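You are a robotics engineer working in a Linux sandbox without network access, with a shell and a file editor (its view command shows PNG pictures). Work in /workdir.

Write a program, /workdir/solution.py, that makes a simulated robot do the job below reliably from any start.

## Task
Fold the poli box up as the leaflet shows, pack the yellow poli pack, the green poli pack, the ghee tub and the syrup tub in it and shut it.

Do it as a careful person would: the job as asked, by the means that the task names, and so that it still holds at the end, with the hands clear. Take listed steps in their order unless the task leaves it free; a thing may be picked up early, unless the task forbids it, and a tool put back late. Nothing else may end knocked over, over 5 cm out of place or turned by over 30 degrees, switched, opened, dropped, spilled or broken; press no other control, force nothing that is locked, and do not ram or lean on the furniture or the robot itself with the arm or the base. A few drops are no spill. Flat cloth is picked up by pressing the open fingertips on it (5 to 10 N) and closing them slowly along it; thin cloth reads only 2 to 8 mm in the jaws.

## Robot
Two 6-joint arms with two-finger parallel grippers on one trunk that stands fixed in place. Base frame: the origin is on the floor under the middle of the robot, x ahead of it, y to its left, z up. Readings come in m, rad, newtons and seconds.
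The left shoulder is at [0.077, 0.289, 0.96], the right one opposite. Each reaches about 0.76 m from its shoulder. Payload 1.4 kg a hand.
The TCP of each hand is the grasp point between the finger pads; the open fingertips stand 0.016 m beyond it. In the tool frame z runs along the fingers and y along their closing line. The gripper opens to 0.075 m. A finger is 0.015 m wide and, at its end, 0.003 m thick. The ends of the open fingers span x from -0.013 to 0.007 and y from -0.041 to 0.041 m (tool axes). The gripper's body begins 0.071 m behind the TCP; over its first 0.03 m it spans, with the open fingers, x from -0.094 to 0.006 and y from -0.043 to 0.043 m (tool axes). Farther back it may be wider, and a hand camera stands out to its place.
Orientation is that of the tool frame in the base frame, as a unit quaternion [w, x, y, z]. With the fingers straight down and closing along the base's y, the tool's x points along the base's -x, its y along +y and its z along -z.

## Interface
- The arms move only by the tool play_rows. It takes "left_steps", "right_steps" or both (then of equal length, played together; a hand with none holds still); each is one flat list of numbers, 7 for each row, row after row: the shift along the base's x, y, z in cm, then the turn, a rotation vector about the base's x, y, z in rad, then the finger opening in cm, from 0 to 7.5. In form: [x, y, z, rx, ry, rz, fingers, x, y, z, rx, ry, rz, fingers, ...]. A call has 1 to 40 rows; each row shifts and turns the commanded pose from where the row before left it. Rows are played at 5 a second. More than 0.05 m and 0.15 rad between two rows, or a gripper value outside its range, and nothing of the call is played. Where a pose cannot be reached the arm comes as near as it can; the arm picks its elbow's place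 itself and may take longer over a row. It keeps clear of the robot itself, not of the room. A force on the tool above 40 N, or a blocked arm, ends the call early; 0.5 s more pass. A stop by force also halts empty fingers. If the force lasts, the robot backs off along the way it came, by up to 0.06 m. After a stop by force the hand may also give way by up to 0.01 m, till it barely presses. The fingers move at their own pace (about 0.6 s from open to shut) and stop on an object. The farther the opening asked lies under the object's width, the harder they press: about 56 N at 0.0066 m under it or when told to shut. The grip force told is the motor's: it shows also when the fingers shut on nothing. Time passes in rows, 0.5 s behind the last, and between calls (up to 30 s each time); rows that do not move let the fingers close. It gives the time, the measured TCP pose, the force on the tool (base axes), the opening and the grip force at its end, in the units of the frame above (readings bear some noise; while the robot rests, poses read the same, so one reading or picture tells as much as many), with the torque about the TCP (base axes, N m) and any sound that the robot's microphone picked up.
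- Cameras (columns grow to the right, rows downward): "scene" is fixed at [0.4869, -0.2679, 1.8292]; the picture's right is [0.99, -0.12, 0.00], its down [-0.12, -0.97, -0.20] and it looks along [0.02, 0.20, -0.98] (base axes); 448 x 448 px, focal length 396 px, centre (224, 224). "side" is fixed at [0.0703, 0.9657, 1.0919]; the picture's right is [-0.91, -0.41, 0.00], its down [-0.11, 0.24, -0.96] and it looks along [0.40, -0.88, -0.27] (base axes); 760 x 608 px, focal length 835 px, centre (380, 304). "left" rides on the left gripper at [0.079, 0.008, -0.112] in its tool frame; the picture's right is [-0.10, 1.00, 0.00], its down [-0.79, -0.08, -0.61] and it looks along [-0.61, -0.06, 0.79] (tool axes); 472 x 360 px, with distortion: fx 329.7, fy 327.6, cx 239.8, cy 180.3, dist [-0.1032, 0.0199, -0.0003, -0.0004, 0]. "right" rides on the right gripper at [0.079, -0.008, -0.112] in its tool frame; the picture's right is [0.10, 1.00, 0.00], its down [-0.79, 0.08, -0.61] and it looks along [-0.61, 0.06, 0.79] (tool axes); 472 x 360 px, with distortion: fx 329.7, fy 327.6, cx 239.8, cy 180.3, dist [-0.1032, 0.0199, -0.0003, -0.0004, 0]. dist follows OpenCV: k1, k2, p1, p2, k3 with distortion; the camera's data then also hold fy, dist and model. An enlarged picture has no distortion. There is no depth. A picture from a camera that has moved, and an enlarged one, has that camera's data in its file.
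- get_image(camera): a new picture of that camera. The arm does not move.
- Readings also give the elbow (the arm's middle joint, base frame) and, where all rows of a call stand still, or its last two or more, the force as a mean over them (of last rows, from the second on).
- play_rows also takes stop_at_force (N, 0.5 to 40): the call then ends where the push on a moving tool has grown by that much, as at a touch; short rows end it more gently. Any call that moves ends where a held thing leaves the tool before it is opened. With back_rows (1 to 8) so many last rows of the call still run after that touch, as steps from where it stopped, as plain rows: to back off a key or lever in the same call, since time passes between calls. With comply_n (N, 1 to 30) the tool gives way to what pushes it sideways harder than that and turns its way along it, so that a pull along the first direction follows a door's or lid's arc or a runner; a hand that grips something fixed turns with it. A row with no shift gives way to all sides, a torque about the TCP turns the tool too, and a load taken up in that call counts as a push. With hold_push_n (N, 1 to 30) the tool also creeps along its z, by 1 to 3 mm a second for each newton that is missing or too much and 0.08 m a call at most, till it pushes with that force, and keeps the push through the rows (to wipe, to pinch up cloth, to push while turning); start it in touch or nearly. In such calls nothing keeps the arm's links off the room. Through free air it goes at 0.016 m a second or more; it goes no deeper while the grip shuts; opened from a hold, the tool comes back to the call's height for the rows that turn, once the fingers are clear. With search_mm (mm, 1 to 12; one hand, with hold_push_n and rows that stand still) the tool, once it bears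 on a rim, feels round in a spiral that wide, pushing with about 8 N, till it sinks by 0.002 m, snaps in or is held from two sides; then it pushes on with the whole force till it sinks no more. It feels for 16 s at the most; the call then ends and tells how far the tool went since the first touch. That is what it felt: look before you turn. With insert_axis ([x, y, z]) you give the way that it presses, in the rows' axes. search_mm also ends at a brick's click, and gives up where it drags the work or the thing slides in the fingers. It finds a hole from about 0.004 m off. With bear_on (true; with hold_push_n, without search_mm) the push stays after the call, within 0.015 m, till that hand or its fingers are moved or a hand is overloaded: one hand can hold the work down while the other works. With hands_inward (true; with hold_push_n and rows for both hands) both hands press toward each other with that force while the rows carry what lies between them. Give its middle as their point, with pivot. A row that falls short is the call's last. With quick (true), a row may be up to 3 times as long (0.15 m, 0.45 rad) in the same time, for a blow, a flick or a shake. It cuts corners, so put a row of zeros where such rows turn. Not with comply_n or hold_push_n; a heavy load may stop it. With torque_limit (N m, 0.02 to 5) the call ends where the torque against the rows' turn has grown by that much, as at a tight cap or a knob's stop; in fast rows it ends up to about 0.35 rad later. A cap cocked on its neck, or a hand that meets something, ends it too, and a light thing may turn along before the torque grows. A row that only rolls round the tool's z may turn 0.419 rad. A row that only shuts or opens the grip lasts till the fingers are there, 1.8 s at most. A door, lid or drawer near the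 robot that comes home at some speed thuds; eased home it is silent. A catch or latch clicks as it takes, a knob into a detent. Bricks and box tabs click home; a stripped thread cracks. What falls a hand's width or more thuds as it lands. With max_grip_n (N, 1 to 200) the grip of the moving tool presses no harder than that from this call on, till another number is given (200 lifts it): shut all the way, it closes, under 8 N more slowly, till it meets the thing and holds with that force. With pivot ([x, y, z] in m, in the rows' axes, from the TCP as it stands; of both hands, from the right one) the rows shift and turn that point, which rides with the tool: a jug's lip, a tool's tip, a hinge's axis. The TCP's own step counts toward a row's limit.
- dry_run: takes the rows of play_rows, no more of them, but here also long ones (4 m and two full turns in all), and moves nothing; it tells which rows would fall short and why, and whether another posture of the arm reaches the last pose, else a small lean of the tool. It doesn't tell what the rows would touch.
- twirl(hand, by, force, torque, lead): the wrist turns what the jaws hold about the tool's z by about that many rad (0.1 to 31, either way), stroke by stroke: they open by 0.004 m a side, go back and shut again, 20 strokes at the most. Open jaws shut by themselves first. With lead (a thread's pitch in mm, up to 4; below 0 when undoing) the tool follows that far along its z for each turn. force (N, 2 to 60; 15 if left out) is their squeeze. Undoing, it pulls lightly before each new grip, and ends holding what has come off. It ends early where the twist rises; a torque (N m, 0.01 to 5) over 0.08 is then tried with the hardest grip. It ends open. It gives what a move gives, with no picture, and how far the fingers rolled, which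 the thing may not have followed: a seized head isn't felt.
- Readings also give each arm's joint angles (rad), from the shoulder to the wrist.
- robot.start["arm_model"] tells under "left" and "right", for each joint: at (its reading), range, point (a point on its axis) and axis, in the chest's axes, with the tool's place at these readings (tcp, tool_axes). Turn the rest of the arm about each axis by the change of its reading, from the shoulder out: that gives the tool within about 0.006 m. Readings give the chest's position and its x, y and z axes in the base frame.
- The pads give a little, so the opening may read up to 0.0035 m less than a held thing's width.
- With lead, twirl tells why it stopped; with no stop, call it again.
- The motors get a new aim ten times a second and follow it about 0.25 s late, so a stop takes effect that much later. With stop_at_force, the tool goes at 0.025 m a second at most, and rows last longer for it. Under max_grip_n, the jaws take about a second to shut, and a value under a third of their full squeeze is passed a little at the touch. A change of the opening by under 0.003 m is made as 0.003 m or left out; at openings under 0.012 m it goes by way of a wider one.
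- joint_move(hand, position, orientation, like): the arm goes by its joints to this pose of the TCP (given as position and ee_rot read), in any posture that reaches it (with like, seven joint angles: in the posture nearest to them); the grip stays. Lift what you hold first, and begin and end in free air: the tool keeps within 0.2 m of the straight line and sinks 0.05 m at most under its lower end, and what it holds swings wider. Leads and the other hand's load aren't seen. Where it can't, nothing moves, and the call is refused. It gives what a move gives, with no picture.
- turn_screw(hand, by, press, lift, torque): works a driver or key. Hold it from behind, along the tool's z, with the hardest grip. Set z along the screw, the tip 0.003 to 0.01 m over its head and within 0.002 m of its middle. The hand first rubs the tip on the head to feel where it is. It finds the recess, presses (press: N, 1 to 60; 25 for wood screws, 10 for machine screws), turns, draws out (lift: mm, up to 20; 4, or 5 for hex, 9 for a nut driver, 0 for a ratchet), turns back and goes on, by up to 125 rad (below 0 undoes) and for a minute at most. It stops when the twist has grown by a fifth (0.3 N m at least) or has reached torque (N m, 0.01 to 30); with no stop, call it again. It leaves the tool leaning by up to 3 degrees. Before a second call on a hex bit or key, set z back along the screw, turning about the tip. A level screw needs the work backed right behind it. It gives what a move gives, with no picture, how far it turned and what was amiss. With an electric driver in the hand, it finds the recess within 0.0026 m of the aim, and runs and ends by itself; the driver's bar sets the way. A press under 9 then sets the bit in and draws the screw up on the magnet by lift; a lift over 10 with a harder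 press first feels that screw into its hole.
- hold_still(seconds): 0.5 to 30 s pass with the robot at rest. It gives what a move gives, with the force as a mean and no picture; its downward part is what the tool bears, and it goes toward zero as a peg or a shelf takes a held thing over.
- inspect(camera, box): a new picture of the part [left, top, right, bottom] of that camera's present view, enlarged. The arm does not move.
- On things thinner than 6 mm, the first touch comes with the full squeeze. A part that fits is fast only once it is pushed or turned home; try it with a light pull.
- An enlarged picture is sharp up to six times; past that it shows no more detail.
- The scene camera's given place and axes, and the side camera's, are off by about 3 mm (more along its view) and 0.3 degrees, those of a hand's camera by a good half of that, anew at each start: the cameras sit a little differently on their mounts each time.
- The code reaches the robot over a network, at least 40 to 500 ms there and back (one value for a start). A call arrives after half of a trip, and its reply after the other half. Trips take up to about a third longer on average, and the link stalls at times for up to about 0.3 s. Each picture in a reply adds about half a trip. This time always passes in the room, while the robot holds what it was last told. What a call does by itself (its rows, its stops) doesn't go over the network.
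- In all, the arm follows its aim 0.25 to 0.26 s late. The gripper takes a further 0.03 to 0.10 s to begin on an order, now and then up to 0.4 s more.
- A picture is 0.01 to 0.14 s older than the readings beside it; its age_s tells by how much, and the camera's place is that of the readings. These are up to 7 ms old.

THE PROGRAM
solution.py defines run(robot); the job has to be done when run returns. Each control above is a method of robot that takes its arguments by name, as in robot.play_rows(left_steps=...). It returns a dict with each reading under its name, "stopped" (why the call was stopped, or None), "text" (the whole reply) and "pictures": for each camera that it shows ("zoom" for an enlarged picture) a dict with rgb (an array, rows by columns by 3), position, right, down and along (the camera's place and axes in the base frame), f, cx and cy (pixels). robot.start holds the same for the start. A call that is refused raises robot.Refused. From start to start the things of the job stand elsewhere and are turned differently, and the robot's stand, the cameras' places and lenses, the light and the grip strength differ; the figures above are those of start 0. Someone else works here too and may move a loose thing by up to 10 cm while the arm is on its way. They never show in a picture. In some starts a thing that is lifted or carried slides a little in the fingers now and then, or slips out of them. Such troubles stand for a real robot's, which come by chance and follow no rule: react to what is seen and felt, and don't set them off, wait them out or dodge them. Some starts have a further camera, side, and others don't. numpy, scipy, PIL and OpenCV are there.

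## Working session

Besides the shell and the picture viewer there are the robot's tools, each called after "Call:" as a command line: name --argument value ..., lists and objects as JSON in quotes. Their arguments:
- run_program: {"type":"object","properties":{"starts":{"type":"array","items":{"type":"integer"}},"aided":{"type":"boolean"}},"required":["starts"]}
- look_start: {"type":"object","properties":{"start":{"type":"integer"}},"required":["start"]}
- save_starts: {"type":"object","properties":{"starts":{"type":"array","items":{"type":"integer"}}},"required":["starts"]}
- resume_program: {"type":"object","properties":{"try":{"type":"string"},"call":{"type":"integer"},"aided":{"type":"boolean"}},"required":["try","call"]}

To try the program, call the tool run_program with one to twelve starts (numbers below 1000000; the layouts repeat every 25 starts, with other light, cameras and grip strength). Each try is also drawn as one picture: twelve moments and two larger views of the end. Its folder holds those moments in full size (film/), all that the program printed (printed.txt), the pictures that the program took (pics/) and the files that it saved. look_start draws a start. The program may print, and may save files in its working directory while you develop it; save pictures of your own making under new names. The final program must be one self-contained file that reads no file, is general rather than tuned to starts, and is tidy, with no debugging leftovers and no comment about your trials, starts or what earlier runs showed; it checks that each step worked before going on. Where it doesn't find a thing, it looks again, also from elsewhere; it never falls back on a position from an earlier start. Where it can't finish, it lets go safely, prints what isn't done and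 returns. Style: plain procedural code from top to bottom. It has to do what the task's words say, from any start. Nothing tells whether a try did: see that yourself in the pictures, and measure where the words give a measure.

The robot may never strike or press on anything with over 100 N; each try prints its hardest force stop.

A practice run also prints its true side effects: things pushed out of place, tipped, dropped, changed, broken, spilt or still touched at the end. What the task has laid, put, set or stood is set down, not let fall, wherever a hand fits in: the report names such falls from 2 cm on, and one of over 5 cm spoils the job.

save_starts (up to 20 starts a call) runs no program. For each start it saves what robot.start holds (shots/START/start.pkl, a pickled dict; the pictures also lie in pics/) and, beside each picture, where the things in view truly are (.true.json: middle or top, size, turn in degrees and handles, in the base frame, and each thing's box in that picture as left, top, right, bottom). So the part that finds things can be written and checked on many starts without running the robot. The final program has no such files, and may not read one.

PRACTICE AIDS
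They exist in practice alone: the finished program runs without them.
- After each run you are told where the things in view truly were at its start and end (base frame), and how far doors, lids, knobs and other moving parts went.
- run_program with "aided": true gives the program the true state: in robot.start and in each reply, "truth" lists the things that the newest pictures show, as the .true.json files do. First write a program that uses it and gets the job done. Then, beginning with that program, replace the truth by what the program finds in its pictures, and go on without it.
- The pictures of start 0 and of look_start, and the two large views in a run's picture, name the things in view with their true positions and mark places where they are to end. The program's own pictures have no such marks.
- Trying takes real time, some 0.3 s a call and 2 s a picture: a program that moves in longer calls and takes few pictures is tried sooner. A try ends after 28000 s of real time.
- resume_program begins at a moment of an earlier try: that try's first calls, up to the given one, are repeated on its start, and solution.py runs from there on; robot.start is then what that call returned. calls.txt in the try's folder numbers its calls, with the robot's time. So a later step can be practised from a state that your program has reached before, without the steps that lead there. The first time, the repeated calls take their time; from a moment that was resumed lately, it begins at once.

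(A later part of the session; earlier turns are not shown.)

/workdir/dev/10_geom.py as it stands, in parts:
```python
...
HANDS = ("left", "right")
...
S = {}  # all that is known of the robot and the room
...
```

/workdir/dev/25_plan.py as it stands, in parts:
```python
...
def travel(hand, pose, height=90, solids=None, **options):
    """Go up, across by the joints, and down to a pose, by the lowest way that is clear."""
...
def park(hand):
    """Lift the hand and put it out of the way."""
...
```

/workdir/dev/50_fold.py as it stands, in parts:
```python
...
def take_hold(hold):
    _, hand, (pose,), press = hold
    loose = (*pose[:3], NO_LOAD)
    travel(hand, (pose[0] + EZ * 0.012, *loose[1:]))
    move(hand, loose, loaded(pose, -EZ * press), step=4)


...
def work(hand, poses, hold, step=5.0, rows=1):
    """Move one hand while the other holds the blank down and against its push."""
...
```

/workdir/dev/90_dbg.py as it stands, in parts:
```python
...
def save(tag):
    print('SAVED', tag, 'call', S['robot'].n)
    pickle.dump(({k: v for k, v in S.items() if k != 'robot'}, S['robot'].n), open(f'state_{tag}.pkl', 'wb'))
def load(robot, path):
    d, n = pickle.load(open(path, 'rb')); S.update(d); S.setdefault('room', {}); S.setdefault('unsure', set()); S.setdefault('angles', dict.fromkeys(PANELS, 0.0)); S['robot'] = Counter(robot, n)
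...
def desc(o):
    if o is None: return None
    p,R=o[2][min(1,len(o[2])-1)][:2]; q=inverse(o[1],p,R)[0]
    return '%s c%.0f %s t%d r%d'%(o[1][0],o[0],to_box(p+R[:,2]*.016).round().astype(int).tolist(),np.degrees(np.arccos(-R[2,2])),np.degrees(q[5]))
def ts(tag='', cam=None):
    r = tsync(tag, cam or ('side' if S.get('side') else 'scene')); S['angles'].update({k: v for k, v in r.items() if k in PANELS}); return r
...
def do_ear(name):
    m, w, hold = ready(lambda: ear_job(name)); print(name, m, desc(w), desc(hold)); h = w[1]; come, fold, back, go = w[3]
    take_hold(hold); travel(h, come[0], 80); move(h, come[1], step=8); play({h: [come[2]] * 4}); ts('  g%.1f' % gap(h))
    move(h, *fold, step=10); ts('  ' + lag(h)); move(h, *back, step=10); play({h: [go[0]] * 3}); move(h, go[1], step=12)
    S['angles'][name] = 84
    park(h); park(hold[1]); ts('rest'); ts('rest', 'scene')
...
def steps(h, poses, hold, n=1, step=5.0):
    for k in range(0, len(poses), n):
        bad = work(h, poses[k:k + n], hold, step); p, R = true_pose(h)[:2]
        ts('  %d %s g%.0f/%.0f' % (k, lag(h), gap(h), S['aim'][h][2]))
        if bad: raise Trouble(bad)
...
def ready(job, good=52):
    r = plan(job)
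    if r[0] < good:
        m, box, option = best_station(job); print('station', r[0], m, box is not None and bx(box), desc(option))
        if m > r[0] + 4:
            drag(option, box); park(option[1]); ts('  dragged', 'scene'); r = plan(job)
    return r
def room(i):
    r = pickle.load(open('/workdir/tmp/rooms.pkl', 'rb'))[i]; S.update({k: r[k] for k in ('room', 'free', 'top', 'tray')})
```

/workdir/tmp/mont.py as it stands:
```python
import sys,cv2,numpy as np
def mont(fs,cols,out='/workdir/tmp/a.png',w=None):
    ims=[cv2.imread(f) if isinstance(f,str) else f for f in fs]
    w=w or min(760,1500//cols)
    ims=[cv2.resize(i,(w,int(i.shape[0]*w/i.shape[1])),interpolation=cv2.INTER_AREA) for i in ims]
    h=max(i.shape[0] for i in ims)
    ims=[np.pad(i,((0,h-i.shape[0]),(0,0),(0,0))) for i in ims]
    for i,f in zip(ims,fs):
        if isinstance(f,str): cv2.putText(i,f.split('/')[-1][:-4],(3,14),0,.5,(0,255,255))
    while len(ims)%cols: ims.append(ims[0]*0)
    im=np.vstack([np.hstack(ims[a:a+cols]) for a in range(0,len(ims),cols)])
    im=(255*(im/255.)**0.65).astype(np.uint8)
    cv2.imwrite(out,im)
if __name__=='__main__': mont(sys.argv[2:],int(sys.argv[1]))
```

```bash
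cd /workdir; cat dev/50_fold.py dev/52_pry.py dev/53_drag.py dev/55_fold2.py
```

```text
# ---------------------------------------------------------------- folding

TORQUE = 1.6  # what a crease needs to go on folding, N mm for each mm of its length
OVERFOLD = 152.0  # folded this far, a crease comes back to about a right angle


def springs_back_to(angle):
    return max(0.0, 0.62 * (angle - 13))


def on_panel(name, point, angle=None):
    """Where a point of the flat blank is now, or would be with its panel at this angle."""
    point = np.asarray(point, float)
    while name != "base":
        parent, hinge, axis, _ = PANELS[name]
        hinge = np.array([*hinge, CARD / 2])
        point = turn(axis, S["angles"][name] if angle is None else angle) @ (point - hinge) + hinge
        name, angle = parent, None
    return point


def facing(out, flip):
    """Tool axes with the fingers straight down, closing along a direction."""
    return np.array([np.cross(flip * out, -EZ), flip * out, -EZ]).T


def pad_corner(axes, side, opening):
    """The lowest corner of a finger's pad, in the tool frame."""
    return np.array([np.clip(-60 * axes[2, 0], -6.3, 6.3), side * opening / 2, TIP])


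def holds_at(places, press, push=(0, 0, 0)):
    """Options for pressing the blank on the table with shut fingers, at places (cost, x, y)."""
    options = []
    for hand in HANDS:
        for cost, x, y in places:
            ahead = turn(EZ, heading(hand, to_world([x, y, 0])) - np.degrees(S["box"][3]))
            for tilt, sway in ((0, 0), (15, -15), (15, 15), (22, 0), (32, -15), (32, 15), (35, 0), (46, 0)):
                for roll in (-90, -45, 0, 45, 90):
                    axes = ahead @ turn(EY, -tilt) @ turn(EX, sway) @ turn(EZ, roll) @ DOWN
                    pose = tool((x, y, CARD + 2 + tilt / 15), axes, 0, force=np.add(push, -EZ * press))
                    options.append((cost + tilt / 12 + abs(sway) / 15 + abs(roll) / 60, hand, [pose], press))
    return options


def take_hold(hold):
    _, hand, (pose,), press = hold
    loose = (*pose[:3], NO_LOAD)
    travel(hand, (pose[0] + EZ * 0.012, *loose[1:]))
    move(hand, loose, loaded(pose, -EZ * press), step=4)


def loaded(pose, force):
    """The pose with a force (base frame) at the fingertips."""
    return (*pose[:3], np.r_[force, np.cross(pose[1][:, 2] * TIP * MM, force)])


def work(hand, poses, hold, step=5.0, rows=1):
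    """Move one hand while the other holds the blank down and against its push."""
    path, last = [], S["aim"][hand]
    for pose in poses:
        path += line(last, pose, step, rows)
        last = pose
    held = [loaded(hold[2][0], -0.65 * pose[3][:3] * [1, 1, 0] - EZ * hold[3]) for pose in path]
    return play({hand: path, hold[1]: held})


def pry_poses(name, y, upright):
    """One fingertip bears on the base by the crease, while the other is squeezed against the side's edge and takes it up."""
    _, point, axis, _ = PANELS[name]
    out = np.cross(EZ, axis)
    side = np.sign(upright[:, 1] @ out)

    def pose(angle, off=0.0, up=0.0, load=1.0, spread=0.0):
        tip = on_panel(name, [139.6 * out[0], y, 0], angle) + out * off
        span = tip - [point[0] - 7 * out[0], y, CARD + angle / 28]
        axes, opening = turn(axis, np.degrees(np.arctan2(span[2], span @ out))) @ upright, np.linalg.norm(span)
        outer = turn(axis, angle) @ (EZ * min(angle / 13, 1) * TORQUE * 186 / 48 - out * 12) * (off == 0) - EZ * spread
        net = -(EZ * 20 + out * 4.5 * (off == 0)) * load
        return tool(tip - span + EZ * up, axes, opening, pad_corner(axes, -side, opening), net, np.cross(span * MM, outer))

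    down = [pose(0, 6, up=12, load=0), pose(0, 6, load=0), pose(0, 6, spread=5)]
    lift = [pose(0, spread=5)] * 4 + [pose(0, spread=1)] + [pose(a) for a in np.linspace(3, 27, 9)]
    return down, lift, [pose(27, 6, load=0.8), pose(20, 10, up=6, load=0)]


def pry_job(name):
    works = []
    for y in (-55, 0, 55):
        for flip in (-1, 1):
            for lean in (-30, -15, 0, 15, 30):
                down, lift, away = strokes = pry_poses(name, y, turn(EX, lean) @ facing(EX, flip))
                works += [(abs(lean) / 2 + abs(y) / 30, hand, [down[0], lift[0], lift[-1], away[-1]], strokes) for hand in HANDS]
    return works, panels((name, name.replace("side", "front ear"), name.replace("side", "back ear"))), [], []


def side_stroke(name, y, upright):
    """A pad goes under the edge of a side that stands off the table, takes it right over and lets it back."""
    _, point, axis, _ = PANELS[name]
    out, rest = np.cross(EZ, axis), S["angles"][name]
    side = np.sign(upright[:, 1] @ out)

    def pose(angle, under, share=0.0, push=0.0, off=0.0, down=0.0):
        wedge, opening = np.interp(angle, (35, 110), (15, -12)), np.interp(angle, (95, 140), (75, 30))
        axes, M = turn(axis, -wedge) @ upright, turn(axis, angle)
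        past = np.clip((angle + wedge - 85) / 10, 0, 1)
        tip = on_panel(name, [139.6 * out[0], y, 0], angle) - under * (turn(axis, max(angle, 90 - wedge)) @ out) + off * out
        torque = share * TORQUE * 186 * np.interp(angle, (40, 70, 135, 150), (1, 0.8, 0.8, 1.3))
        return tool(tip, axes, opening, pad_corner(axes, side, opening), M @ (EZ * torque / (48 - under * past) - out * push) - EZ * down)

    gap = min(49.5 * np.sin(np.radians(rest)), 15.0)
    stroke = [pose(rest, -12, off=11), pose(rest, gap, off=10, down=3 * (gap < 15)),
              pose(rest, gap, 0, 2, down=2 * (gap < 15)), pose(rest + 3, gap, 0.2, 4 * (gap < 15))]
    stroke += [pose(a, np.interp(a, (50, 85), (gap, 15)), min(1.0, (a - rest) / (rest / 0.62 + 13 - rest)), np.interp(a, (25, 55), (4, 2.5)))
               for a in np.linspace(rest + 13, OVERFOLD + 6, 12)]
    return stroke + [pose(a, 15, (a - 90) / 85, 1) for a in (135, 115, 95)] + [pose(85, 4, off=12)]


def side_job(name):
    sign = np.sign(PANELS[name][1][0])
    works = []
    for y in (-70, -35, 0, 35, 70):
        for flip in (-1, 1):
            for lean in (-30, -15, 0, 15, 30):
                stroke = side_stroke(name, y, turn(EX, lean) @ facing(EX, flip))
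                works += [(abs(lean) / 3 + abs(y) / 30, hand, [stroke[k] for k in (1, 4, 7, 10, 13, 15)], stroke) for hand in HANDS]
    moving = [name, name.replace("side", "front ear"), name.replace("side", "back ear")]
    places = [(max(0, -sign * x - 20) / 5 + abs(y) / 40, x, y) for x in sign * np.array([-55, -35, -15]) for y in (-85, -55, -20, 20, 55, 85)]
    solids = panels() + panels(**{name: 120}) + panels(**{name: OVERFOLD})
    return works, panels(moving), holds_at(places, 15, (sign * 5, 0, 0)), solids


def drag_job(target):
    """A hand and a place on a standing side by which the box can be brought to a new pose."""
    works = []
    for name in ("left side", "right side"):
        if S["angles"][name] > 60:
            for y in (-55, -20, 20, 55):
                for flip in (-1, 1):
                    for lean in (-35, -18, 0, 18, 35):
                        axes = turn(EX, lean) @ facing(EX, flip)
                        grip = tool((PANELS[name][1][0], y, 28), axes, 30)
                        path = [raised(grip, 85), grip] + [carried(grip, S["box"] + (target - S["box"]) * s) for s in (0.33, 0.67, 1)]
                        path.append(raised(path[-1], 85))
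                        works += [(abs(lean) / 5 + abs(y) / 30, hand, path, name) for hand in HANDS]
    return works, [], [], []


def carried(pose, box):
    """Where a pose that keeps its place on the box is when the box has been moved."""
    M = rot(EZ * (box[3] - S["box"][3]))
    return box[:3] + M @ (pose[0] - S["box"][:3]), M @ pose[1], *pose[2:]


def drag(option, target):
    _, hand, (above, grip, *_), _ = option
    travel(hand, above)
    move(hand, grip, step=10)
    shut = (*grip[:2], 0.0, NO_LOAD)
    play({hand: [shut] * 4})
    print('  pinch', gap(hand))
    move(hand, *[carried(shut, S["box"] + (target - S["box"]) * s) for s in np.linspace(0, 1, 9)[1:]], step=12)
    end = carried(grip, target)
    S["box"] = target
    play({hand: [end] * 4})
    move(hand, raised(end, 85), step=12)


def stations(may_turn):
    """Poses to which the box can be slid without meeting anything."""
    start, points = S["box"], outline_points(S["angles"], step=25)
    boxes = np.mgrid[0.26:0.54:0.025, -0.25:0.36:0.03, 0:1, -6:7].reshape(4, -1).T * [1, 1, 0, np.radians(10)] + start * [0, 0, 1, 1]
    boxes = boxes[(S["top"][cells(boxes)] > 60) & (may_turn | (boxes[:, 3] == start[3]))]
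    least = min(elbow_room(start[None], points)[0] - 3, 5)
    for s in (1, 0.5, 0.75, 0.25, 0.12, 0.37, 0.62, 0.87):
        boxes = boxes[elbow_room(start + (boxes - start) * s, points) > (10 if s == 1 else least)]
    return boxes


def rough_merits(options, boxes):
    """For each of many poses of the box, the merit of the best option, the box's own panels left aside."""
    merits = np.full(len(boxes), -np.inf)
    spins = np.array([rot(EZ * (box[3] - S["box"][3])) for box in boxes])
    for cost, hand, path, _ in sorted(options, key=lambda option: option[0]):
        p, R, opening, load = (a[0] for a in stacked([path]))
        p, R = (p - S["box"][:3]) @ spins.swapaxes(1, 2) + boxes[:, None, :3], spins[:, None] @ R
        fit = np.flatnonzero((merits < 20 - cost) & (inverse(hand, p, R)[1].min(1) > 0.03))
        if len(fit):
            load = (load.reshape(-1, 3) @ spins[fit].swapaxes(1, 2)).reshape(len(fit), -1, 6)
            gaps = assess_stacked(hand, p[fit], R[fit], opening + 0 * load[..., 0], load, [])[0]
            merits[fit] = np.maximum(merits[fit], np.where(gaps > 0, np.minimum(gaps, 20) - cost, -np.inf))
    return merits


def best_station(job, may_turn=True):
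    """The merit, pose and drag of the best place for a job."""
    start, boxes, best = S["box"], stations(may_turn), (-np.inf, None, None)
    if not len(boxes):
        return best
    way = np.linalg.norm((boxes - start) * [1, 1, 0, 0.15], axis=1)
    reach = np.max([np.linalg.norm((boxes[:, :3] - S["feet"][hand][0])[:, :2], axis=1) for hand in HANDS], 0)
    merits = rough_merits(job()[0], boxes) - 15 * way - 100 * np.maximum(reach - 0.52, 0)
    for _ in range(12):
        k = merits.argmax()
        if merits[k] + 50 <= best[0] + 3:
            break
        option = plan(lambda: drag_job(boxes[k]))[1]
        if option:
            S["box"] = boxes[k]
            best = max(best, (plan(job)[0] - 15 * way[k], boxes[k], option), key=lambda entry: entry[0])
            S["box"] = start
        merits[np.linalg.norm((boxes - boxes[k]) * [1, 1, 0, 0.15], axis=1) < 0.04] = -np.inf
    return best


def pinching(name, tip, way, flip, opening=0.0, back=0.0, **angles):
    """The pose that has a panel between the fingers; they point `way` degrees from the flat blank's X."""
    R, t = panel_frames({**S["angles"], **angles})[name]
    z = turn(EZ, way) @ EX
    axes = np.array([np.cross(flip * EZ, z), flip * EZ, z]).T
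    return tool(R @ ([*tip, CARD / 2] - back * z) + t, R @ axes, opening)


def ear_stroke(name, flip, lean, end):
    """The fingers take the ear from above and turn it about its crease, while the side leans out a little."""
    sx, sy = np.sign(PANELS[name][3][0])
    side, rest = PANELS[name][0], S["angles"][name]
    tip = sx * 121, sy * (93.3 + (42 if flip * sx * sy < 0 else 33))

    def pose(angle, opening=0.0, back=0.0):
        return pinching(name, tip, 90 + sx * 90 + lean, flip, opening, back, **{name: angle, side: 88})

    last = springs_back_to(end)
    return ([pose(rest, 40, 35), pose(rest, 40), pose(rest)], [pose(a) for a in np.linspace(rest, end, 13)[1:]],
            [pose(a) for a in np.linspace(end, last, 7)[1:]], [pose(last, 30), pose(last, 30, 35)])


def flat_places():
    """Where the blank may be held against a level push."""
    places = [(0, x, y) for x in (-50, 0, 50) for y in (-55, 0, 55)]
    return places + [(1, x, y) for x in (-60, 0, 60) for y in (-180, -125, 125, 190, 260)]


def ear_job(name):
    works = []
    for end in (158, 100):
        if springs_back_to(end) > S["angles"][name] + 35 or end > 150:
            for flip in (-1, 1):
                for lean in (-15, 0, 15):
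                    come, fold, _, go = strokes = ear_stroke(name, flip, lean, end)
                    keys = come[:2] + fold[1::2] + go[1:]
                    works += [(abs(lean) / 3 + (end < 150) * 12, hand, keys, strokes) for hand in HANDS]
    solids = panels() + panels(**{name: 60}) + panels(**{name: 120})
    return works, panels((name, PANELS[name][0])), holds_at(flat_places(), 8), solids


def wall_strokes(x, upright):
    """A pad lifts the end of the inner wall; then the inner finger rolls it over, while the outer one backs the wall up."""
    side = np.sign(upright[1, 1])
    need = TORQUE * 180

    def point(y, front, top, inner):
        R, t = panel_frames({**S["angles"], "front wall": front, "wall top": top, "inner wall": inner})["inner wall"]
        return R @ [x, y, 0] + t, R[:, 2], -R[:, 1]

    def lift(front, share=0.0, push=0.0, off=0.0, down=0.0, up=0.0):
        axes = turn(EX, 3) @ upright
        tip, normal, out = point(-198, front, 7 * share, 6 * share)
        return tool(tip - EY * off + EZ * up, axes, 75, pad_corner(axes, -side, 75), normal * share * need / 100 - out * push - EZ * down)

    def roll(front, top, inner, share=1.0, push=0.0, off=0.0, up=0.0):
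        total = front + top + inner
        axes = turn(EX, np.interp(total, (190, 255), (15, 0))) @ upright
        tip, normal, out = point(-198, front, top, inner)
        tip = tip - 11 * (out if total > 90 else EZ) - 1.5 * (normal if total > 90 else EY) - EY * off + EZ * up
        opening = max(0.0, (tip[1] - 1.5 + 98 + np.interp(total, (190, 230), (5, 0))) / abs(axes[1, 1])) if total > 95 else 0.0
        force = normal * share * need / np.interp(total, (103, 115, 190, 200), (90, 42, 42, 36)) - out * push
        at = pad_corner(axes, side, opening + 3) - EZ * 1.5
        pose = tool(tip, axes, opening, at, force)
        lever = tip - [x, -96.5, 1.5]
        backing = max(0.0, (1.25 * need - np.cross(lever, force) @ -EX) / 45) * (total > 190)
        return (*pose[:3], pose[3] + tool(tip, axes, opening, at + axes.T @ ([x, -98, 46] - tip), EY * backing)[3])

    first = [lift(0, off=11, up=10), lift(0, off=11), lift(0, off=10, down=4), lift(0, 0, 2, down=4), lift(0, 0, 8, down=4),
             lift(0, 0, 8), lift(6, 0.5, 8), lift(13, 1, 8), lift(25, 1, 8), lift(38, 1, 7), lift(27, 0.5, 3), lift(14, off=12)]
    second = [roll(15, 0, 0, 0, off=16), roll(15, 0, 0, 0, 2), roll(25, 4, 3, 0.6, 4), roll(36, 7, 6, 1, 3), roll(48, 7, 6, 1, 1)]
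    second += [roll(a, 7, 6) for a in (60, 75, 90)] + [roll(90, a, 11) for a in range(15, 91, 15)]
    second += [roll(90, 90, a) for a in range(24, 85, 12)]
    return first, second


def wall_job():
    works = []
    for x in (-20, 0, 20):
        for flip in (-1, 1):
            for lean in (-35, -22, -10, 0, 10, 22, 35):
                strokes = wall_strokes(x, turn(EY, lean) @ facing(EY, flip))
                keys = [strokes[0][k] for k in (0, 4, 9)] + [strokes[1][k] for k in (0, 7, 10, 13, 16, 19)]
                works += [(abs(lean) / 3 + abs(x) / 20, hand, keys, strokes) for hand in HANDS]
    places = [(abs(x) / 30 + max(0, y - 30) / 8, x, y) for x in (-50, -25, 0, 25, 50) for y in (10, 35, 55, 70)]
    moving = ("front wall", "wall top", "inner wall", "left front ear", "right front ear")
    return works, panels(moving), holds_at(places, 14, (0, -5, 0)), panels()
```

```bash
cd /workdir; cat dev/90_dbg.py; cat dev/build.sh; cat tmp/env.py; cat tmp/t2.py
```

```text
import pickle, time
np.set_printoptions(precision=1, suppress=True, linewidth=200)
LOG = []
def dump(): pickle.dump(LOG, open('log.pkl', 'wb'))
class Counter:
    def __init__(s, r, n=0): s.r = r; s.n = n; s.start = getattr(r, "start", None); s.Refused = getattr(r, "Refused", None)
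    def __getattr__(s, k):
        def f(**kw):
            s.n += 1
            s.last = getattr(s.r, k)(**kw)
            if k == 'play_rows' and not s.last['stopped'] and 'out of reach' not in s.last['text']:
                for h in HANDS:
                    LOG.append((h, s.n, h + '_steps' in kw, S['sent'][h], S['lead'][h], S['aim'][h], joints(h, s.last), s.last[h + '_position'], s.last[h + '_ee_rot'], s.last[h + '_wrist_force'], s.last[h + '_moment']))
            return s.last
        return f
def save(tag):
    print('SAVED', tag, 'call', S['robot'].n)
    pickle.dump(({k: v for k, v in S.items() if k != 'robot'}, S['robot'].n), open(f'state_{tag}.pkl', 'wb'))
def load(robot, path):
    d, n = pickle.load(open(path, 'rb')); S.update(d); S.setdefault('room', {}); S.setdefault('unsure', set()); S.setdefault('angles', dict.fromkeys(PANELS, 0.0)); S['robot'] = Counter(robot, n)
SHORT = lambda n: ''.join(w[0] for w in n.split()[2:]).upper()
def angles(tag='', cam='scene'):
    if cam == 'scene': scene_picture(to_world([[-150, -200, 0], [150, -200, 0], [-150, 200, 0], [150, 200, 0]])); r = S['robot'].last
    elif cam == 'side': r = side()
    else: r = S['robot'].get_image(camera=cam)
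    T = r.get('truth', [])
    b = [t for t in T if t['name'] == 'poli box']
    print(tag, '#%d' % S['robot'].n, ' '.join(f"{SHORT(t['name'])}={t['now']:.0f}" for t in T if 'now' in t and abs(t['now']) > .6), [(to_box(t['centre']).round(), round(t['yaw'] - np.degrees(S['box'][3]), 1), t['tilt']) for t in b])
def side(at=(0, 0, 40), size=0.3):
    c = camera_of(S['side']); P = to_world(at); u = project(c, P); s = size / 2 * c['f'] / ((P - c['position']) @ c['axes'][:, 2])
    H, W = c['rgb'].shape[:2]; s = min(s, H / 2 - 1); u = np.clip(u, s, [W - s, H - s])
    return S['robot'].inspect(camera='side', box=[int(u[0] - s), int(u[1] - s), int(u[0] + s), int(u[1] + s)])
def show(h, tag=''):
    p, R = true_pose(h)[:2]; a = S['aim'][h]; B = box_axes()
    print(tag, h[0], 'tip', to_box(p + R[:, 2] * TIP * MM), 'lag', (p - a[0]) @ B / MM, 'rot', np.degrees(rotvec(R @ a[1].T)) @ B, 'F', felt(h)[:3] @ B, 'gap %.1f' % (S['reply'][h + '_finger_gap'] / MM), S['reply']['stopped'] or '', [l for l in S['reply']['text'].split('\n') if 'sound' in l or 'click' in l or 'short' in l] or '')
def setup(robot):
    begin(Counter(robot)); S['room'] = {}; S['angles'] = dict.fromkeys(PANELS, 0.0); S['side'] = robot.start['pictures'].get('side')
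    S['flat edges'] = flat_edges(); S['sights'] = []; S['cal']['scene'] = np.zeros(6)
    first = camera_of(robot.start['pictures']['scene']); first['hidden'] = robot_mask(first, robot.start)
    retract()
    S['scene'] = scene_picture(); S['scene']['hidden'] = robot_mask(S['scene'], S['reply'])
    S['box'], score = find_blank(S['scene'], TABLE); S['first'] = first
    read_room([first, S['scene']])
    S['traypic'] = scene_picture(S['tray'][0] + np.array([(1, 1, 0), (1, -1, 0), (-1, 1, 0), (-1, -1, 0)]) * 0.15)
    sight_blank(scene_picture(to_world([[-150, -210, 0], [150, -210, 0], [-150, 370, 0], [150, 370, 0]])), 12)
    solve_calibration()
    for h in HANDS:
        calibrate(h, 6); park(h)
    print(S['box'] * [1000, 1000, 1000, 57.296], score)
    save('cal')
def tips(h, t=''):
    p, R = true_pose(h)[:2]; g = S['reply'][h + '_finger_gap'] / MM
    print(t, 'tips', to_box(p + R @ [0, -g / 2, 16] * MM), to_box(p + R @ [0, g / 2, 16] * MM), 'F', felt(h)[:3] @ box_axes(), 'gap %.1f grip %.1f' % (g, S['reply'][h + '_finger_force']), S['reply']['stopped'] or '')
def truth(cam='scene'):
    if cam == 'scene': scene_picture(to_world([[-150, -200, 0], [150, -200, 0], [-150, 200, 0], [150, 200, 0]])); r = S['robot'].last
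    elif cam == 'side': r = side()
    else: r = S['robot'].get_image(camera=cam)
    return r.get('truth', [])
def tsync(tag='', cam='side'):
    T = truth(cam); b = [t for t in T if t['name'] == 'poli box']
    if b:
        v = np.r_[b[0]['centre'][:2], 0, np.radians(b[0]['yaw'])]
        if 'toff' not in S: S['toff'] = S['box'] - v
        old = S['box'].copy(); S['box'] = v + S['toff']
        d = (S['box'] - old) * [1000, 1000, 1000, 57.3]
    print(tag, '#%d' % S['robot'].n, ' '.join(f"{SHORT(t['name'])}={t['now']:.0f}" for t in T if 'now' in t and t['name'][9:] in PANELS and abs(t['now'] - S['angles'][t['name'][9:]]) > .9), ('moved', d[[0, 1, 3]].round().tolist(), 'tilt', b[0]['tilt']) if b and (np.abs(d).max() > 1.1 or b[0]['tilt']) else '')
    return {t['name'][9:]: t['now'] for t in T if 'now' in t}
def fp(panel, p, **ang):
    A = {n: 0.0 for n in PANELS}; A.update({k.replace('_', ' '): v for k, v in ang.items()})
    R, t = panel_frames(A)[panel]; return R @ np.array(p, float) + t
def check(h, poses, tag=''):
    r = [inverse(h, *p[:2])[1] for p in poses]
    if min(r) < 0.02: print('ROOM', tag, h, np.round(r, 2).tolist())
def desc(o):
    if o is None: return None
    p,R=o[2][min(1,len(o[2])-1)][:2]; q=inverse(o[1],p,R)[0]
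    return '%s c%.0f %s t%d r%d'%(o[1][0],o[0],to_box(p+R[:,2]*.016).round().astype(int).tolist(),np.degrees(np.arccos(-R[2,2])),np.degrees(q[5]))
def ts(tag='', cam=None):
    r = tsync(tag, cam or ('side' if S.get('side') else 'scene')); S['angles'].update({k: v for k, v in r.items() if k in PANELS}); return r
def lag(h):
    p, R = true_pose(h)[:2]; a = S['aim'][h]; B = box_axes()
    return 'lag %s F %s' % (((p + R[:, 2] * .016 - a[0] - a[1][:, 2] * .016) @ B / MM).round().astype(int), (felt(h)[:3] @ B).round().astype(int))
def do_ear(name):
    m, w, hold = ready(lambda: ear_job(name)); print(name, m, desc(w), desc(hold)); h = w[1]; come, fold, back, go = w[3]
    take_hold(hold); travel(h, come[0], 80); move(h, come[1], step=8); play({h: [come[2]] * 4}); ts('  g%.1f' % gap(h))
    move(h, *fold, step=10); ts('  ' + lag(h)); move(h, *back, step=10); play({h: [go[0]] * 3}); move(h, go[1], step=12)
    S['angles'][name] = 84
    park(h); park(hold[1]); ts('rest'); ts('rest', 'scene')
def drag1(h, d):
    hold = rank([o for o in holds_at([(0, 0, 0)], 9) if o[1] == h], panels())[0][1]; take_hold(hold); p = S['aim'][h]
    move(h, loaded((p[0] + np.r_[d, 0] * MM, *p[1:]), np.r_[unit(d) * 3.2, -9]), step=12); move(h, (*S['aim'][h][:3], NO_LOAD)); park(h); ts('dragged')
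def do_pry(name):
    m, w, _ = ready(lambda: pry_job(name)); h = w[1]; down, lift, away = w[3]; print('pry', name, round(m), desc(w))
    travel(h, down[0], 70); move(h, *down[1:], step=6)
    play({h: [(p, R, 0.0, f) for p, R, _, f in lift]}, max_grip_n=14); print('  gap %.1f grip %.1f' % (gap(h), S['reply'][h + '_finger_force']))
    S['aim'][h] = (*S['aim'][h][:2], gap(h), S['aim'][h][3])
    move(h, *away, step=10, max_grip_n=200); park(h); ts('  rest')
def do_side(name):
    m, w, hold = ready(lambda: side_job(name)); print(name, round(m), desc(w), desc(hold)); h = w[1]; stroke = w[3]
    take_hold(hold); travel(h, stroke[0], 60)
    for part in (stroke[:7], stroke[7:11], stroke[11:16]):
        bad = work(h, part, hold); ts('  ' + lag(h))
        if bad: raise Trouble(bad)
    work(h, stroke[16:], hold, 8)
    park(h); park(hold[1]); ts('rest')
def steps(h, poses, hold, n=1, step=5.0):
    for k in range(0, len(poses), n):
        bad = work(h, poses[k:k + n], hold, step); p, R = true_pose(h)[:2]
        ts('  %d %s g%.0f/%.0f' % (k, lag(h), gap(h), S['aim'][h][2]))
        if bad: raise Trouble(bad)
def bx(b): return np.round(b * [1000, 1000, 0, 57.3])[[0, 1, 3]].astype(int).tolist()
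def ready(job, good=52):
    r = plan(job)
    if r[0] < good:
        m, box, option = best_station(job); print('station', r[0], m, box is not None and bx(box), desc(option))
        if m > r[0] + 4:
            drag(option, box); park(option[1]); ts('  dragged', 'scene'); r = plan(job)
    return r
def room(i):
    r = pickle.load(open('/workdir/tmp/rooms.pkl', 'rb'))[i]; S.update({k: r[k] for k in ('room', 'free', 'top', 'tray')})
#!/bin/bash
# usage: dev/build.sh  (experiment on stdin)
cd /workdir; cat dev/[1-9]?_*.py > solution.py; cat >> solution.py; python3 -m py_compile solution.py
import pickle,sys,glob,json,time,os
os.chdir('/workdir'); sys.path.insert(0,'tmp')
for f in sorted(glob.glob('dev/[1-9]?_*.py')): exec(compile(open(f).read(),f,'exec'))
class Fake:
    def __init__(s,i): s.start=pickle.load(open(f'shots/{i}/start.pkl','rb'))
def things(i): return json.load(open(glob.glob(f'shots/{i}/pics/*scene.true.json')[0]))['things']
def true_box(i):
    b=[t for t in things(i) if t['name']=='poli box'][0]; return np.array([*b['centre'][:2],.74,np.radians(b['yaw'])])
exec(open('/workdir/tmp/env.py').read())
load(None,'/workdir/runs/052_start0/state_ears.pkl'); room(0); S['angles']['right front ear']=52
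for n in ('right front ear','right back ear','left back ear'):
    t=time.time(); job=lambda: ear_job(n); print(n,plan(job)[0],len(stations(True))); m,b,o=best_station(job); print(m,b is not None and bx(b),desc(o),time.time()-t)
    if b is not None: S['box']=b; r=plan(job); print(desc(r[1]),desc(r[2])); S['angles'][n]=86
print(plan(wall_job)[0])
```

View /workdir/start0/pics/000_scene.png

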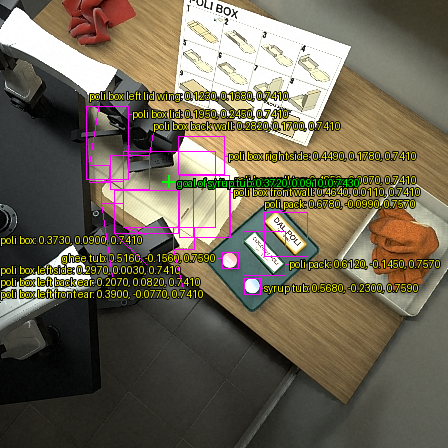

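```bash
cd /workdir; cat > /tmp/e.py <<'EOF'
def run(robot):
    load(robot,'/workdir/runs/052_start0/state_ears.pkl'); room(0); S['angles']['right front ear']=52
    for h in HANDS: park(h)
    ts('start','scene')
    for n in ('right front ear','right back ear','left back ear'):
        for k in range(2):
            if S['angles'][n] < 78: do_ear(n)
    print(S['angles'])
    save('ears')
EOF
dev/build.sh < /tmp/e.py
```

```text
(no output)
```

Call:
resume_program --try "052_start0" --call 213 --aided true

```text
start 0: the program ran to its end; ended at 788 s after 67 calls; force stops 0; side effects: none; picture: runs/054_start0/film.png
truly, at the start (base frame, m): poli box middle [0.373, 0.09, 0.741], turned 49.0 degrees; poli pack middle [0.678, -0.099, 0.757], turned -55.0 degrees; poli box inside top [0.372, 0.091, 0.743], turned 49.0 degrees; poli pack middle [0.612, -0.145, 0.757], turned -55.0 degrees; ghee tub middle [0.516, -0.156, 0.759], turned -55.0 degrees; syrup tub middle [0.568, -0.23, 0.759], turned -55.0 degrees; poli box back wall middle [0.282, 0.17, 0.741], turned to -0.0 degrees (shut 90.0, open 0.0); poli box left side middle [0.297, 0.003, 0.741], turned to 0.0 degrees (shut 90.0, open 0.0); poli box left back ear middle [0.207, 0.082, 0.741], turned to 0.0 degrees (shut 90.0, open 0.0); poli box right side middle [0.449, 0.178, 0.741], turned to 0.0 degrees (shut 90.0, open 0.0); poli box right back ear middle [0.358, 0.256, 0.741], turned to 0.0 degrees (shut 90.0, open 0.0); poli box front wall middle [0.464, 0.011, 0.741], turned to -0.0 degrees (shut 90.0, open 0.0); poli box left front ear middle [0.39, -0.077, 0.741], turned to -0.0 degrees (shut 90.0, open 0.0); poli box lid middle [0.195, 0.245, 0.741], turned to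 0.0 degrees (shut 90.0, open 0.0); poli box wall top middle [0.485, -0.007, 0.741], turned to -0.0 degrees (shut 90.0, open 0.0); poli box left lid wing middle [0.123, 0.168, 0.741], turned to 0.0 degrees (shut 90.0, open 0.0)
truly, at the end (base frame, m): poli box middle [0.461, 0.171, 0.742], turned 58.0 degrees; poli pack middle [0.678, -0.099, 0.757], turned -55.0 degrees; poli box inside top [0.459, 0.172, 0.743], turned 58.0 degrees; poli pack middle [0.612, -0.145, 0.757], turned -55.0 degrees; ghee tub middle [0.516, -0.156, 0.759], turned -55.0 degrees; syrup tub middle [0.568, -0.23, 0.759], turned -55.0 degrees
truly, parts that move: poli box back wall turns from 90 (shut) to 0 (open) degrees: -0 at the start, -2 to 0.8 on the way, -0 at the end; poli box left side turns from 90 (shut) to 0 (open) degrees: 0 at the start, 0 to 89.5 on the way, 87.6 at the end; poli box left back ear turns from 90 (shut) to 0 (open) degrees: 0 at the start, -25 to 157.7 on the way, 84.4 at the end; poli box right side turns from 90 (shut) to 0 (open) degrees: 0 at the start, 0 to 87.8 on the way, 86.4 at the end; poli box right back ear turns from 90 (shut) to 0 (open) degrees: 0 at the start, 0 to 157.3 on the way, 85 at the end; poli box front wall turns from 90 (shut) to 0 (open) degrees: -0 at the start, -0.5 to 1.8 on the way, 0 at the end; poli box left front ear turns from 90 (shut) to 0 (open) degrees: -0 at the start, -0 to 84.2 on the way, 83.9 at the end; poli box lid turns from 90 (shut) to 0 (open) degrees: 0 at the start, -0.1 to 0.3 on the way, 0 at the end
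start #216  
right front ear 54.19117973344868 l c0 [59, -119, 32] t2 r112 r c5 [-60, -125, 7] t35 r83
  g2.0 #223  
  lag [-2  0  1] F [-2 11 -1] #225 RFE=158 FW=2 BW=-2 ('moved', [1.0, 0.0, 0.0], 'tilt', 2)
rest #232  ('moved', [-3.0, -2.0, -1.0], 'tilt', 0)
rest #233  
station -inf 68.20998915031477 [360, 80, 28] l c1 [-91, -20, 28] t0 r7
  pinch 2.0
  dragged #241  ('moved', [2.0, -1.0, -0.0], 'tilt', 0)
right back ear 69.0 l c0 [53, 108, 32] t1 r21 r c1 [-60, -180, 5] t0 r0
  g2.0 #247 BW=-0 FW=0 ('moved', [1.0, -2.0, 0.0], 'tilt', 0)
  lag [-1 -2  0] F [-3  5  0] #249 RBE=157 LS=89 
rest #255  
rest #256  
station -inf 52.27570333724905 [460, 170, 58] l c1 [-92, -20, 28] t0 r-10
  pinch 2.0
  dragged #264  
left back ear 54.82901795410128 r c5 [-106, 123, 31] t14 r-111 l c2 [60, 260, 5] t0 r-78
  g2.0 #271 LS=87 RBE=85 RS=86 
  lag [ 3 -3  5] F [6 1 0] #273 LBE=158 BW=1 ('moved', [0.0, 0.0, 0.0], 'tilt', 1)
rest #279  
rest #280  
{'base': 0.0, 'left side': 86.8, 'right side': 86.4, 'left front ear': 83.9, 'right front ear': 84.2, 'left back ear': 84, 'right back ear': 85.0, 'front wall': -0.5, 'wall top': -0.0, 'inner wall': 0.4, 'back wall': 0.8, 'lid': -0.0, 'left lid wing': 0.0, 'right lid wing': 0.1, 'lid flap': 0.0}
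SAVED ears call 280
```

```bash
cd /workdir; cat > /tmp/e.py <<'EOF'
def run(robot):
    load(robot,'/workdir/runs/054_start0/state_ears.pkl')
    m,w,hold=ready(wall_job); print(m,desc(w),desc(hold)); h=w[1]; first,second=w[3]
    save('fw0')
    take_hold(hold); travel(h,first[0],70)
    work(h,first[1:5],hold); ts('in')
    steps(h,first[5:],hold)
    save('fw1')
    print(S['angles']['front wall'])
    steps(h,second,hold)
    save('fw2')
EOF
dev/build.sh < /tmp/e.py
```

```text
(no output)
```

Call:
resume_program --try "054_start0" --call 280 --aided true

```text
start 0: the program ran to its end; ended at 912 s after 67 calls; force stops 0; side effects: poli box is still touched; poli box front is still touched; poli box roll is still touched; poli box inner is still touched; picture: runs/055_start0/film.png
truly, at the start (base frame, m): poli box middle [0.373, 0.09, 0.741], turned 49.0 degrees; poli pack middle [0.678, -0.099, 0.757], turned -55.0 degrees; poli box inside top [0.372, 0.091, 0.743], turned 49.0 degrees; poli pack middle [0.612, -0.145, 0.757], turned -55.0 degrees; ghee tub middle [0.516, -0.156, 0.759], turned -55.0 degrees; syrup tub middle [0.568, -0.23, 0.759], turned -55.0 degrees; poli box back wall middle [0.282, 0.17, 0.741], turned to -0.0 degrees (shut 90.0, open 0.0); poli box left side middle [0.297, 0.003, 0.741], turned to 0.0 degrees (shut 90.0, open 0.0); poli box left back ear middle [0.207, 0.082, 0.741], turned to 0.0 degrees (shut 90.0, open 0.0); poli box right side middle [0.449, 0.178, 0.741], turned to 0.0 degrees (shut 90.0, open 0.0); poli box right back ear middle [0.358, 0.256, 0.741], turned to 0.0 degrees (shut 90.0, open 0.0); poli box front wall middle [0.464, 0.011, 0.741], turned to -0.0 degrees (shut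 90.0, open 0.0); poli box left front ear middle [0.39, -0.077, 0.741], turned to -0.0 degrees (shut 90.0, open 0.0); poli box lid middle [0.195, 0.245, 0.741], turned to 0.0 degrees (shut 90.0, open 0.0); poli box wall top middle [0.485, -0.007, 0.741], turned to -0.0 degrees (shut 90.0, open 0.0); poli box left lid wing middle [0.123, 0.168, 0.741], turned to 0.0 degrees (shut 90.0, open 0.0)
truly, at the end (base frame, m): poli box middle [0.365, 0.142, 0.741], turned 38.0 degrees; poli pack middle [0.678, -0.099, 0.757], turned -55.0 degrees; poli box inside top [0.364, 0.144, 0.743], turned 38.0 degrees; poli pack middle [0.612, -0.145, 0.757], turned -55.0 degrees; ghee tub middle [0.516, -0.156, 0.759], turned -55.0 degrees; syrup tub middle [0.568, -0.23, 0.759], turned -55.0 degrees; poli box wall top middle [0.43, 0.059, 0.792], turned to 12.7 degrees (shut 90.0, open 0.0); poli box front wall middle [0.427, 0.062, 0.765], turned to 79.6 degrees (shut 90.0, open 0.0); poli box left front ear middle [0.372, 0.028, 0.768], turned to 87.9 degrees (shut 90.0, open 0.0); poli box inner wall middle [0.43, 0.059, 0.819], turned to -2.2 degrees (shut 90.0, open 0.0); poli box left back ear middle [0.253, 0.177, 0.768], turned to 84.3 degrees (shut 90.0, open 0.0); poli box back wall middle [0.291, 0.238, 0.741], turned to 0.1 degrees (shut 90.0, open 0.0); poli box left side middle [0.291, 0.085, 0.766], turned to 84.0 degrees (shut 90.0, open 0.0); poli box right front ear middle [0.474, 0.107, 0.768], turned to 88.0 degrees (shut 90.0, open 0.0); poli box right back ear middle [0.36, 0.259, 0.768], turned to 84.9 degrees (shut 90.0, open 0.0); poli box right side middle [0.44, 0.2, 0.766], turned to 84.2 degrees (shut 90.0, open 0.0)
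truly, parts that move: poli box back wall turns from 90 (shut) to 0 (open) degrees: -0 at the start, -2 to 0.8 on the way, 0.1 at the end; poli box left side turns from 90 (shut) to 0 (open) degrees: 0 at the start, 0 to 89.5 on the way, 84 at the end; poli box left back ear turns from 90 (shut) to 0 (open) degrees: 0 at the start, -25 to 157.7 on the way, 84.3 at the end; poli box right side turns from 90 (shut) to 0 (open) degrees: 0 at the start, 0 to 87.8 on the way, 84.2 at the end; poli box right back ear turns from 90 (shut) to 0 (open) degrees: 0 at the start, 0 to 157.3 on the way, 84.9 at the end; poli box front wall turns from 90 (shut) to 0 (open) degrees: -0 at the start, -0.5 to 90.5 on the way, 79.6 at the end; poli box left front ear turns from 90 (shut) to 0 (open) degrees: -0 at the start, -0 to 90 on the way, 87.9 at the end; poli box lid turns from 90 (shut) to 0 (open) degrees: 0 at the start, -0.1 to 0.3 on the way, -0 at the end
station -inf 58.36894887369939 [360, 140, 38] l c1 [-92, -20, 28] t0 r-1
  pinch 2.0
  dragged #288  ('moved', [4.0, 0.0, 0.0], 'tilt', 0)
60.19679942913897 r c4 [-14, -161, 3] t10 r0 l c4 [0, 35, 6] t21 r91
SAVED fw0 call 288
in #293 LS=89 
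  0 lag [-1  3  0] F [0 7 0] g75/75 #295  
  1 lag [-1  3 -1] F [-2  7  0] g75/75 #297 IW=3 WT=4 FW=5 
  2 lag [0 5 0] F [-4  7 -1] g75/75 #299 IW=10 WT=11 FW=10 
  3 lag [ 0  6 -2] F [ 0  7 -2] g75/75 #301 IW=14 WT=17 FW=16 
  4 lag [-1 14 -5] F [-1  4 -2] g75/75 #303 WT=42 FW=21 
  5 lag [-1 12  2] F [-4  2 -1] g75/75 #305 IW=7 WT=33 FW=16 
  6 lag [1 1 5] F [-2  1 -2] g75/75 #307 IW=1 WT=20 FW=7 
SAVED fw1 call 307
7.3
  0 lag [ 0 -1  4] F [-5  1 -2] g0/0 #309 IW=-0 WT=16 FW=4 
  1 lag [-4  4 -1] F [-2  2  0] g0/0 #311  
  2 lag [-3  8  1] F [-9  5 -2] g0/0 #313 IW=5 WT=30 FW=11 
  3 lag [-3 11  1] F [-1  3  0] g0/0 #315 IW=8 WT=38 FW=21 
  4 lag [-3 10 -1] F [-6  3  0] g0/0 #317 FW=32 
  5 lag [-3 10  1] F [-8  2 -1] g0/0 #319 IW=8 WT=36 FW=48 LS=88 LFE=85 
  6 lag [-2 11  2] F [-3  2 -1] g0/0 #321 FW=65 LFE=87 RS=85 RFE=86 
  7 lag [-2 13  3] F [-2  1 -2] g11/11 #323 IW=6 WT=33 FW=82 LFE=89 RFE=88 
  8 lag [-2 29  3] F [ 2  1 -2] g21/20 #325 IW=5 WT=30 FW=90 RFE=90 
  9 lag [-4 25  0] F [-1  1 -4] g31/31 #327 IW=6 WT=32 RFE=92 
  10 lag [-5 15 -2] F [ 6  1 -4] g39/39 #329 IW=4 WT=28 
  11 lag [-5  0  0] F [ 4  1 -7] g43/45 #331 IW=2 WT=23 FW=80 LFE=88 RFE=88 
  12 lag [-11 -19 -15] F [16  2 -3] g50/49 #333 WT=21 FW=56 LFE=85 RFE=84 
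  13 lag [-15 -15 -16] F [ 4  2 -4] g50/49 #335  
  14 lag [-15 -19 -13] F [ 7  3 -5] g44/45 #337 WT=23 
  15 lag [-15 -21  -8] F [ 4  3 -6] g39/40 #339 FW=57 WT=25 
  16 lag [-15 -19  -3] F [ 4  3 -6] g33/33 #341 FW=61 WT=24 
  17 lag [-14 -19   2] F [ 8  4 -6] g28/27 #343 FW=64 
  18 lag [-15 -15   6] F [ 4  3 -6] g21/21 #345 WT=20 FW=70 RFE=86 
  19 lag [-14  -8  11] F [ 0  2 -6] g14/14 #347 WT=13 FW=80 IW=-2 LS=84 RFE=88 
SAVED fw2 call 347
```

View /workdir/runs/055_start0/film.png

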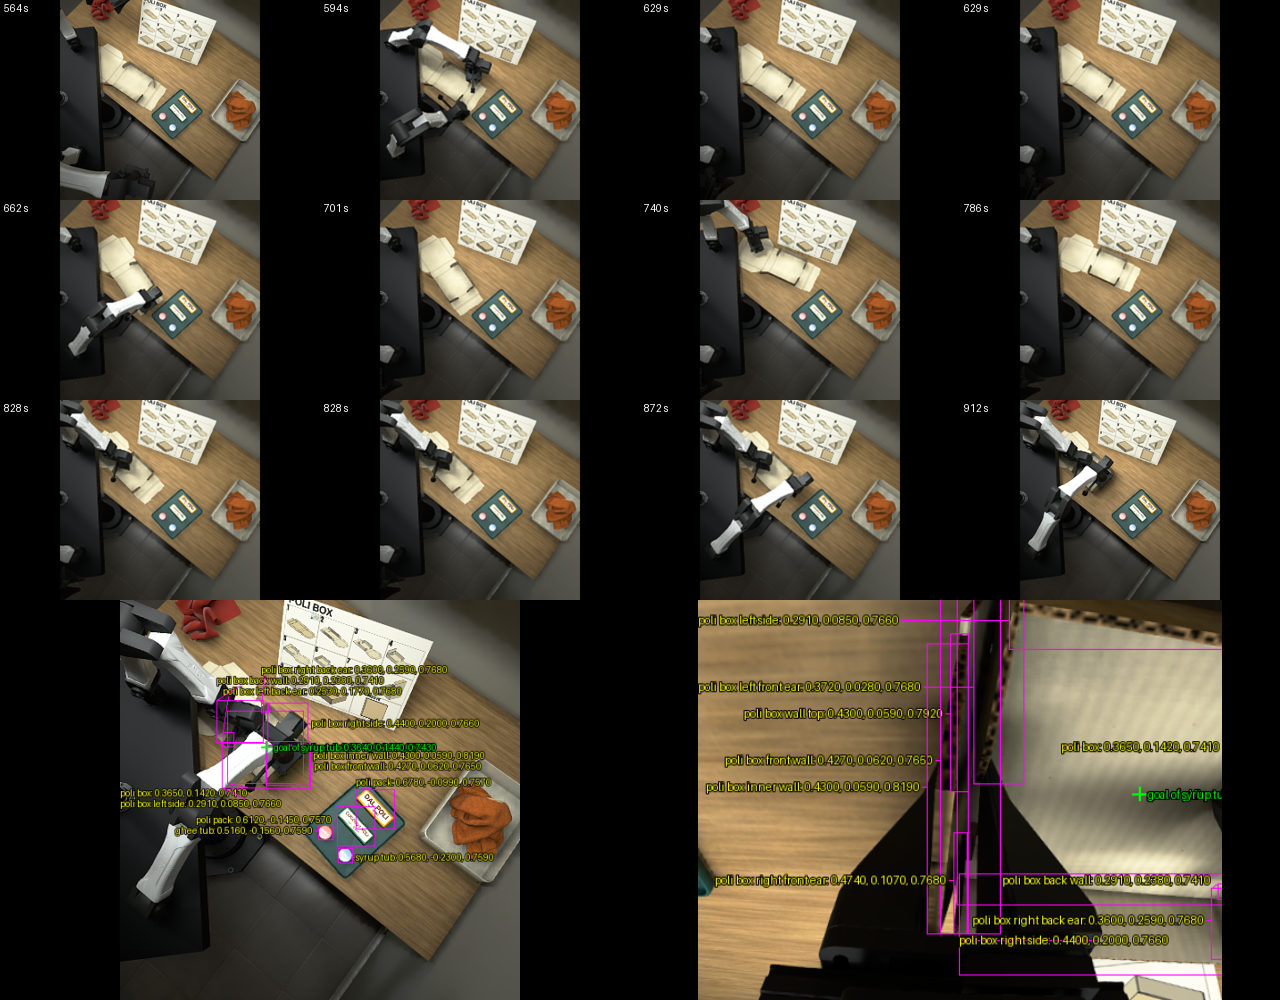

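```bash
cd /workdir; ls runs/055_start0/pics | tr '\n' ' '
```

```text
339_zoom.json 339_zoom.png 347_zoom.json 347_zoom.png 353_zoom.json 353_zoom.png 355_zoom.json 355_zoom.png 357_zoom.json 357_zoom.png 359_zoom.json 359_zoom.png 361_zoom.json 361_zoom.png 363_zoom.json 363_zoom.png 365_zoom.json 365_zoom.png 367_zoom.json 367_zoom.png 369_zoom.json 369_zoom.png 371_zoom.json 371_zoom.png 373_zoom.json 373_zoom.png 376_zoom.json 376_zoom.png 378_zoom.json 378_zoom.png 380_zoom.json 380_zoom.png 382_zoom.json 382_zoom.png 384_zoom.json 384_zoom.png 386_zoom.json 386_zoom.png 388_zoom.json 388_zoom.png 390_zoom.json 390_zoom.png 392_zoom.json 392_zoom.png 394_zoom.json 394_zoom.png 396_zoom.json 396_zoom.png 398_zoom.json 398_zoom.png 400_zoom.json 400_zoom.png 402_zoom.json 402_zoom.png 404_zoom.json 404_zoom.png 406_zoom.json 406_zoom.png 408_zoom.json 408_zoom.png 
```

```bash
cd /workdir; python3 tmp/mont.py 4 runs/055_start0/pics/{363,365,369,376,382,384,386,388,390,392,394,408}_zoom.png
```

```text
(no output)
```

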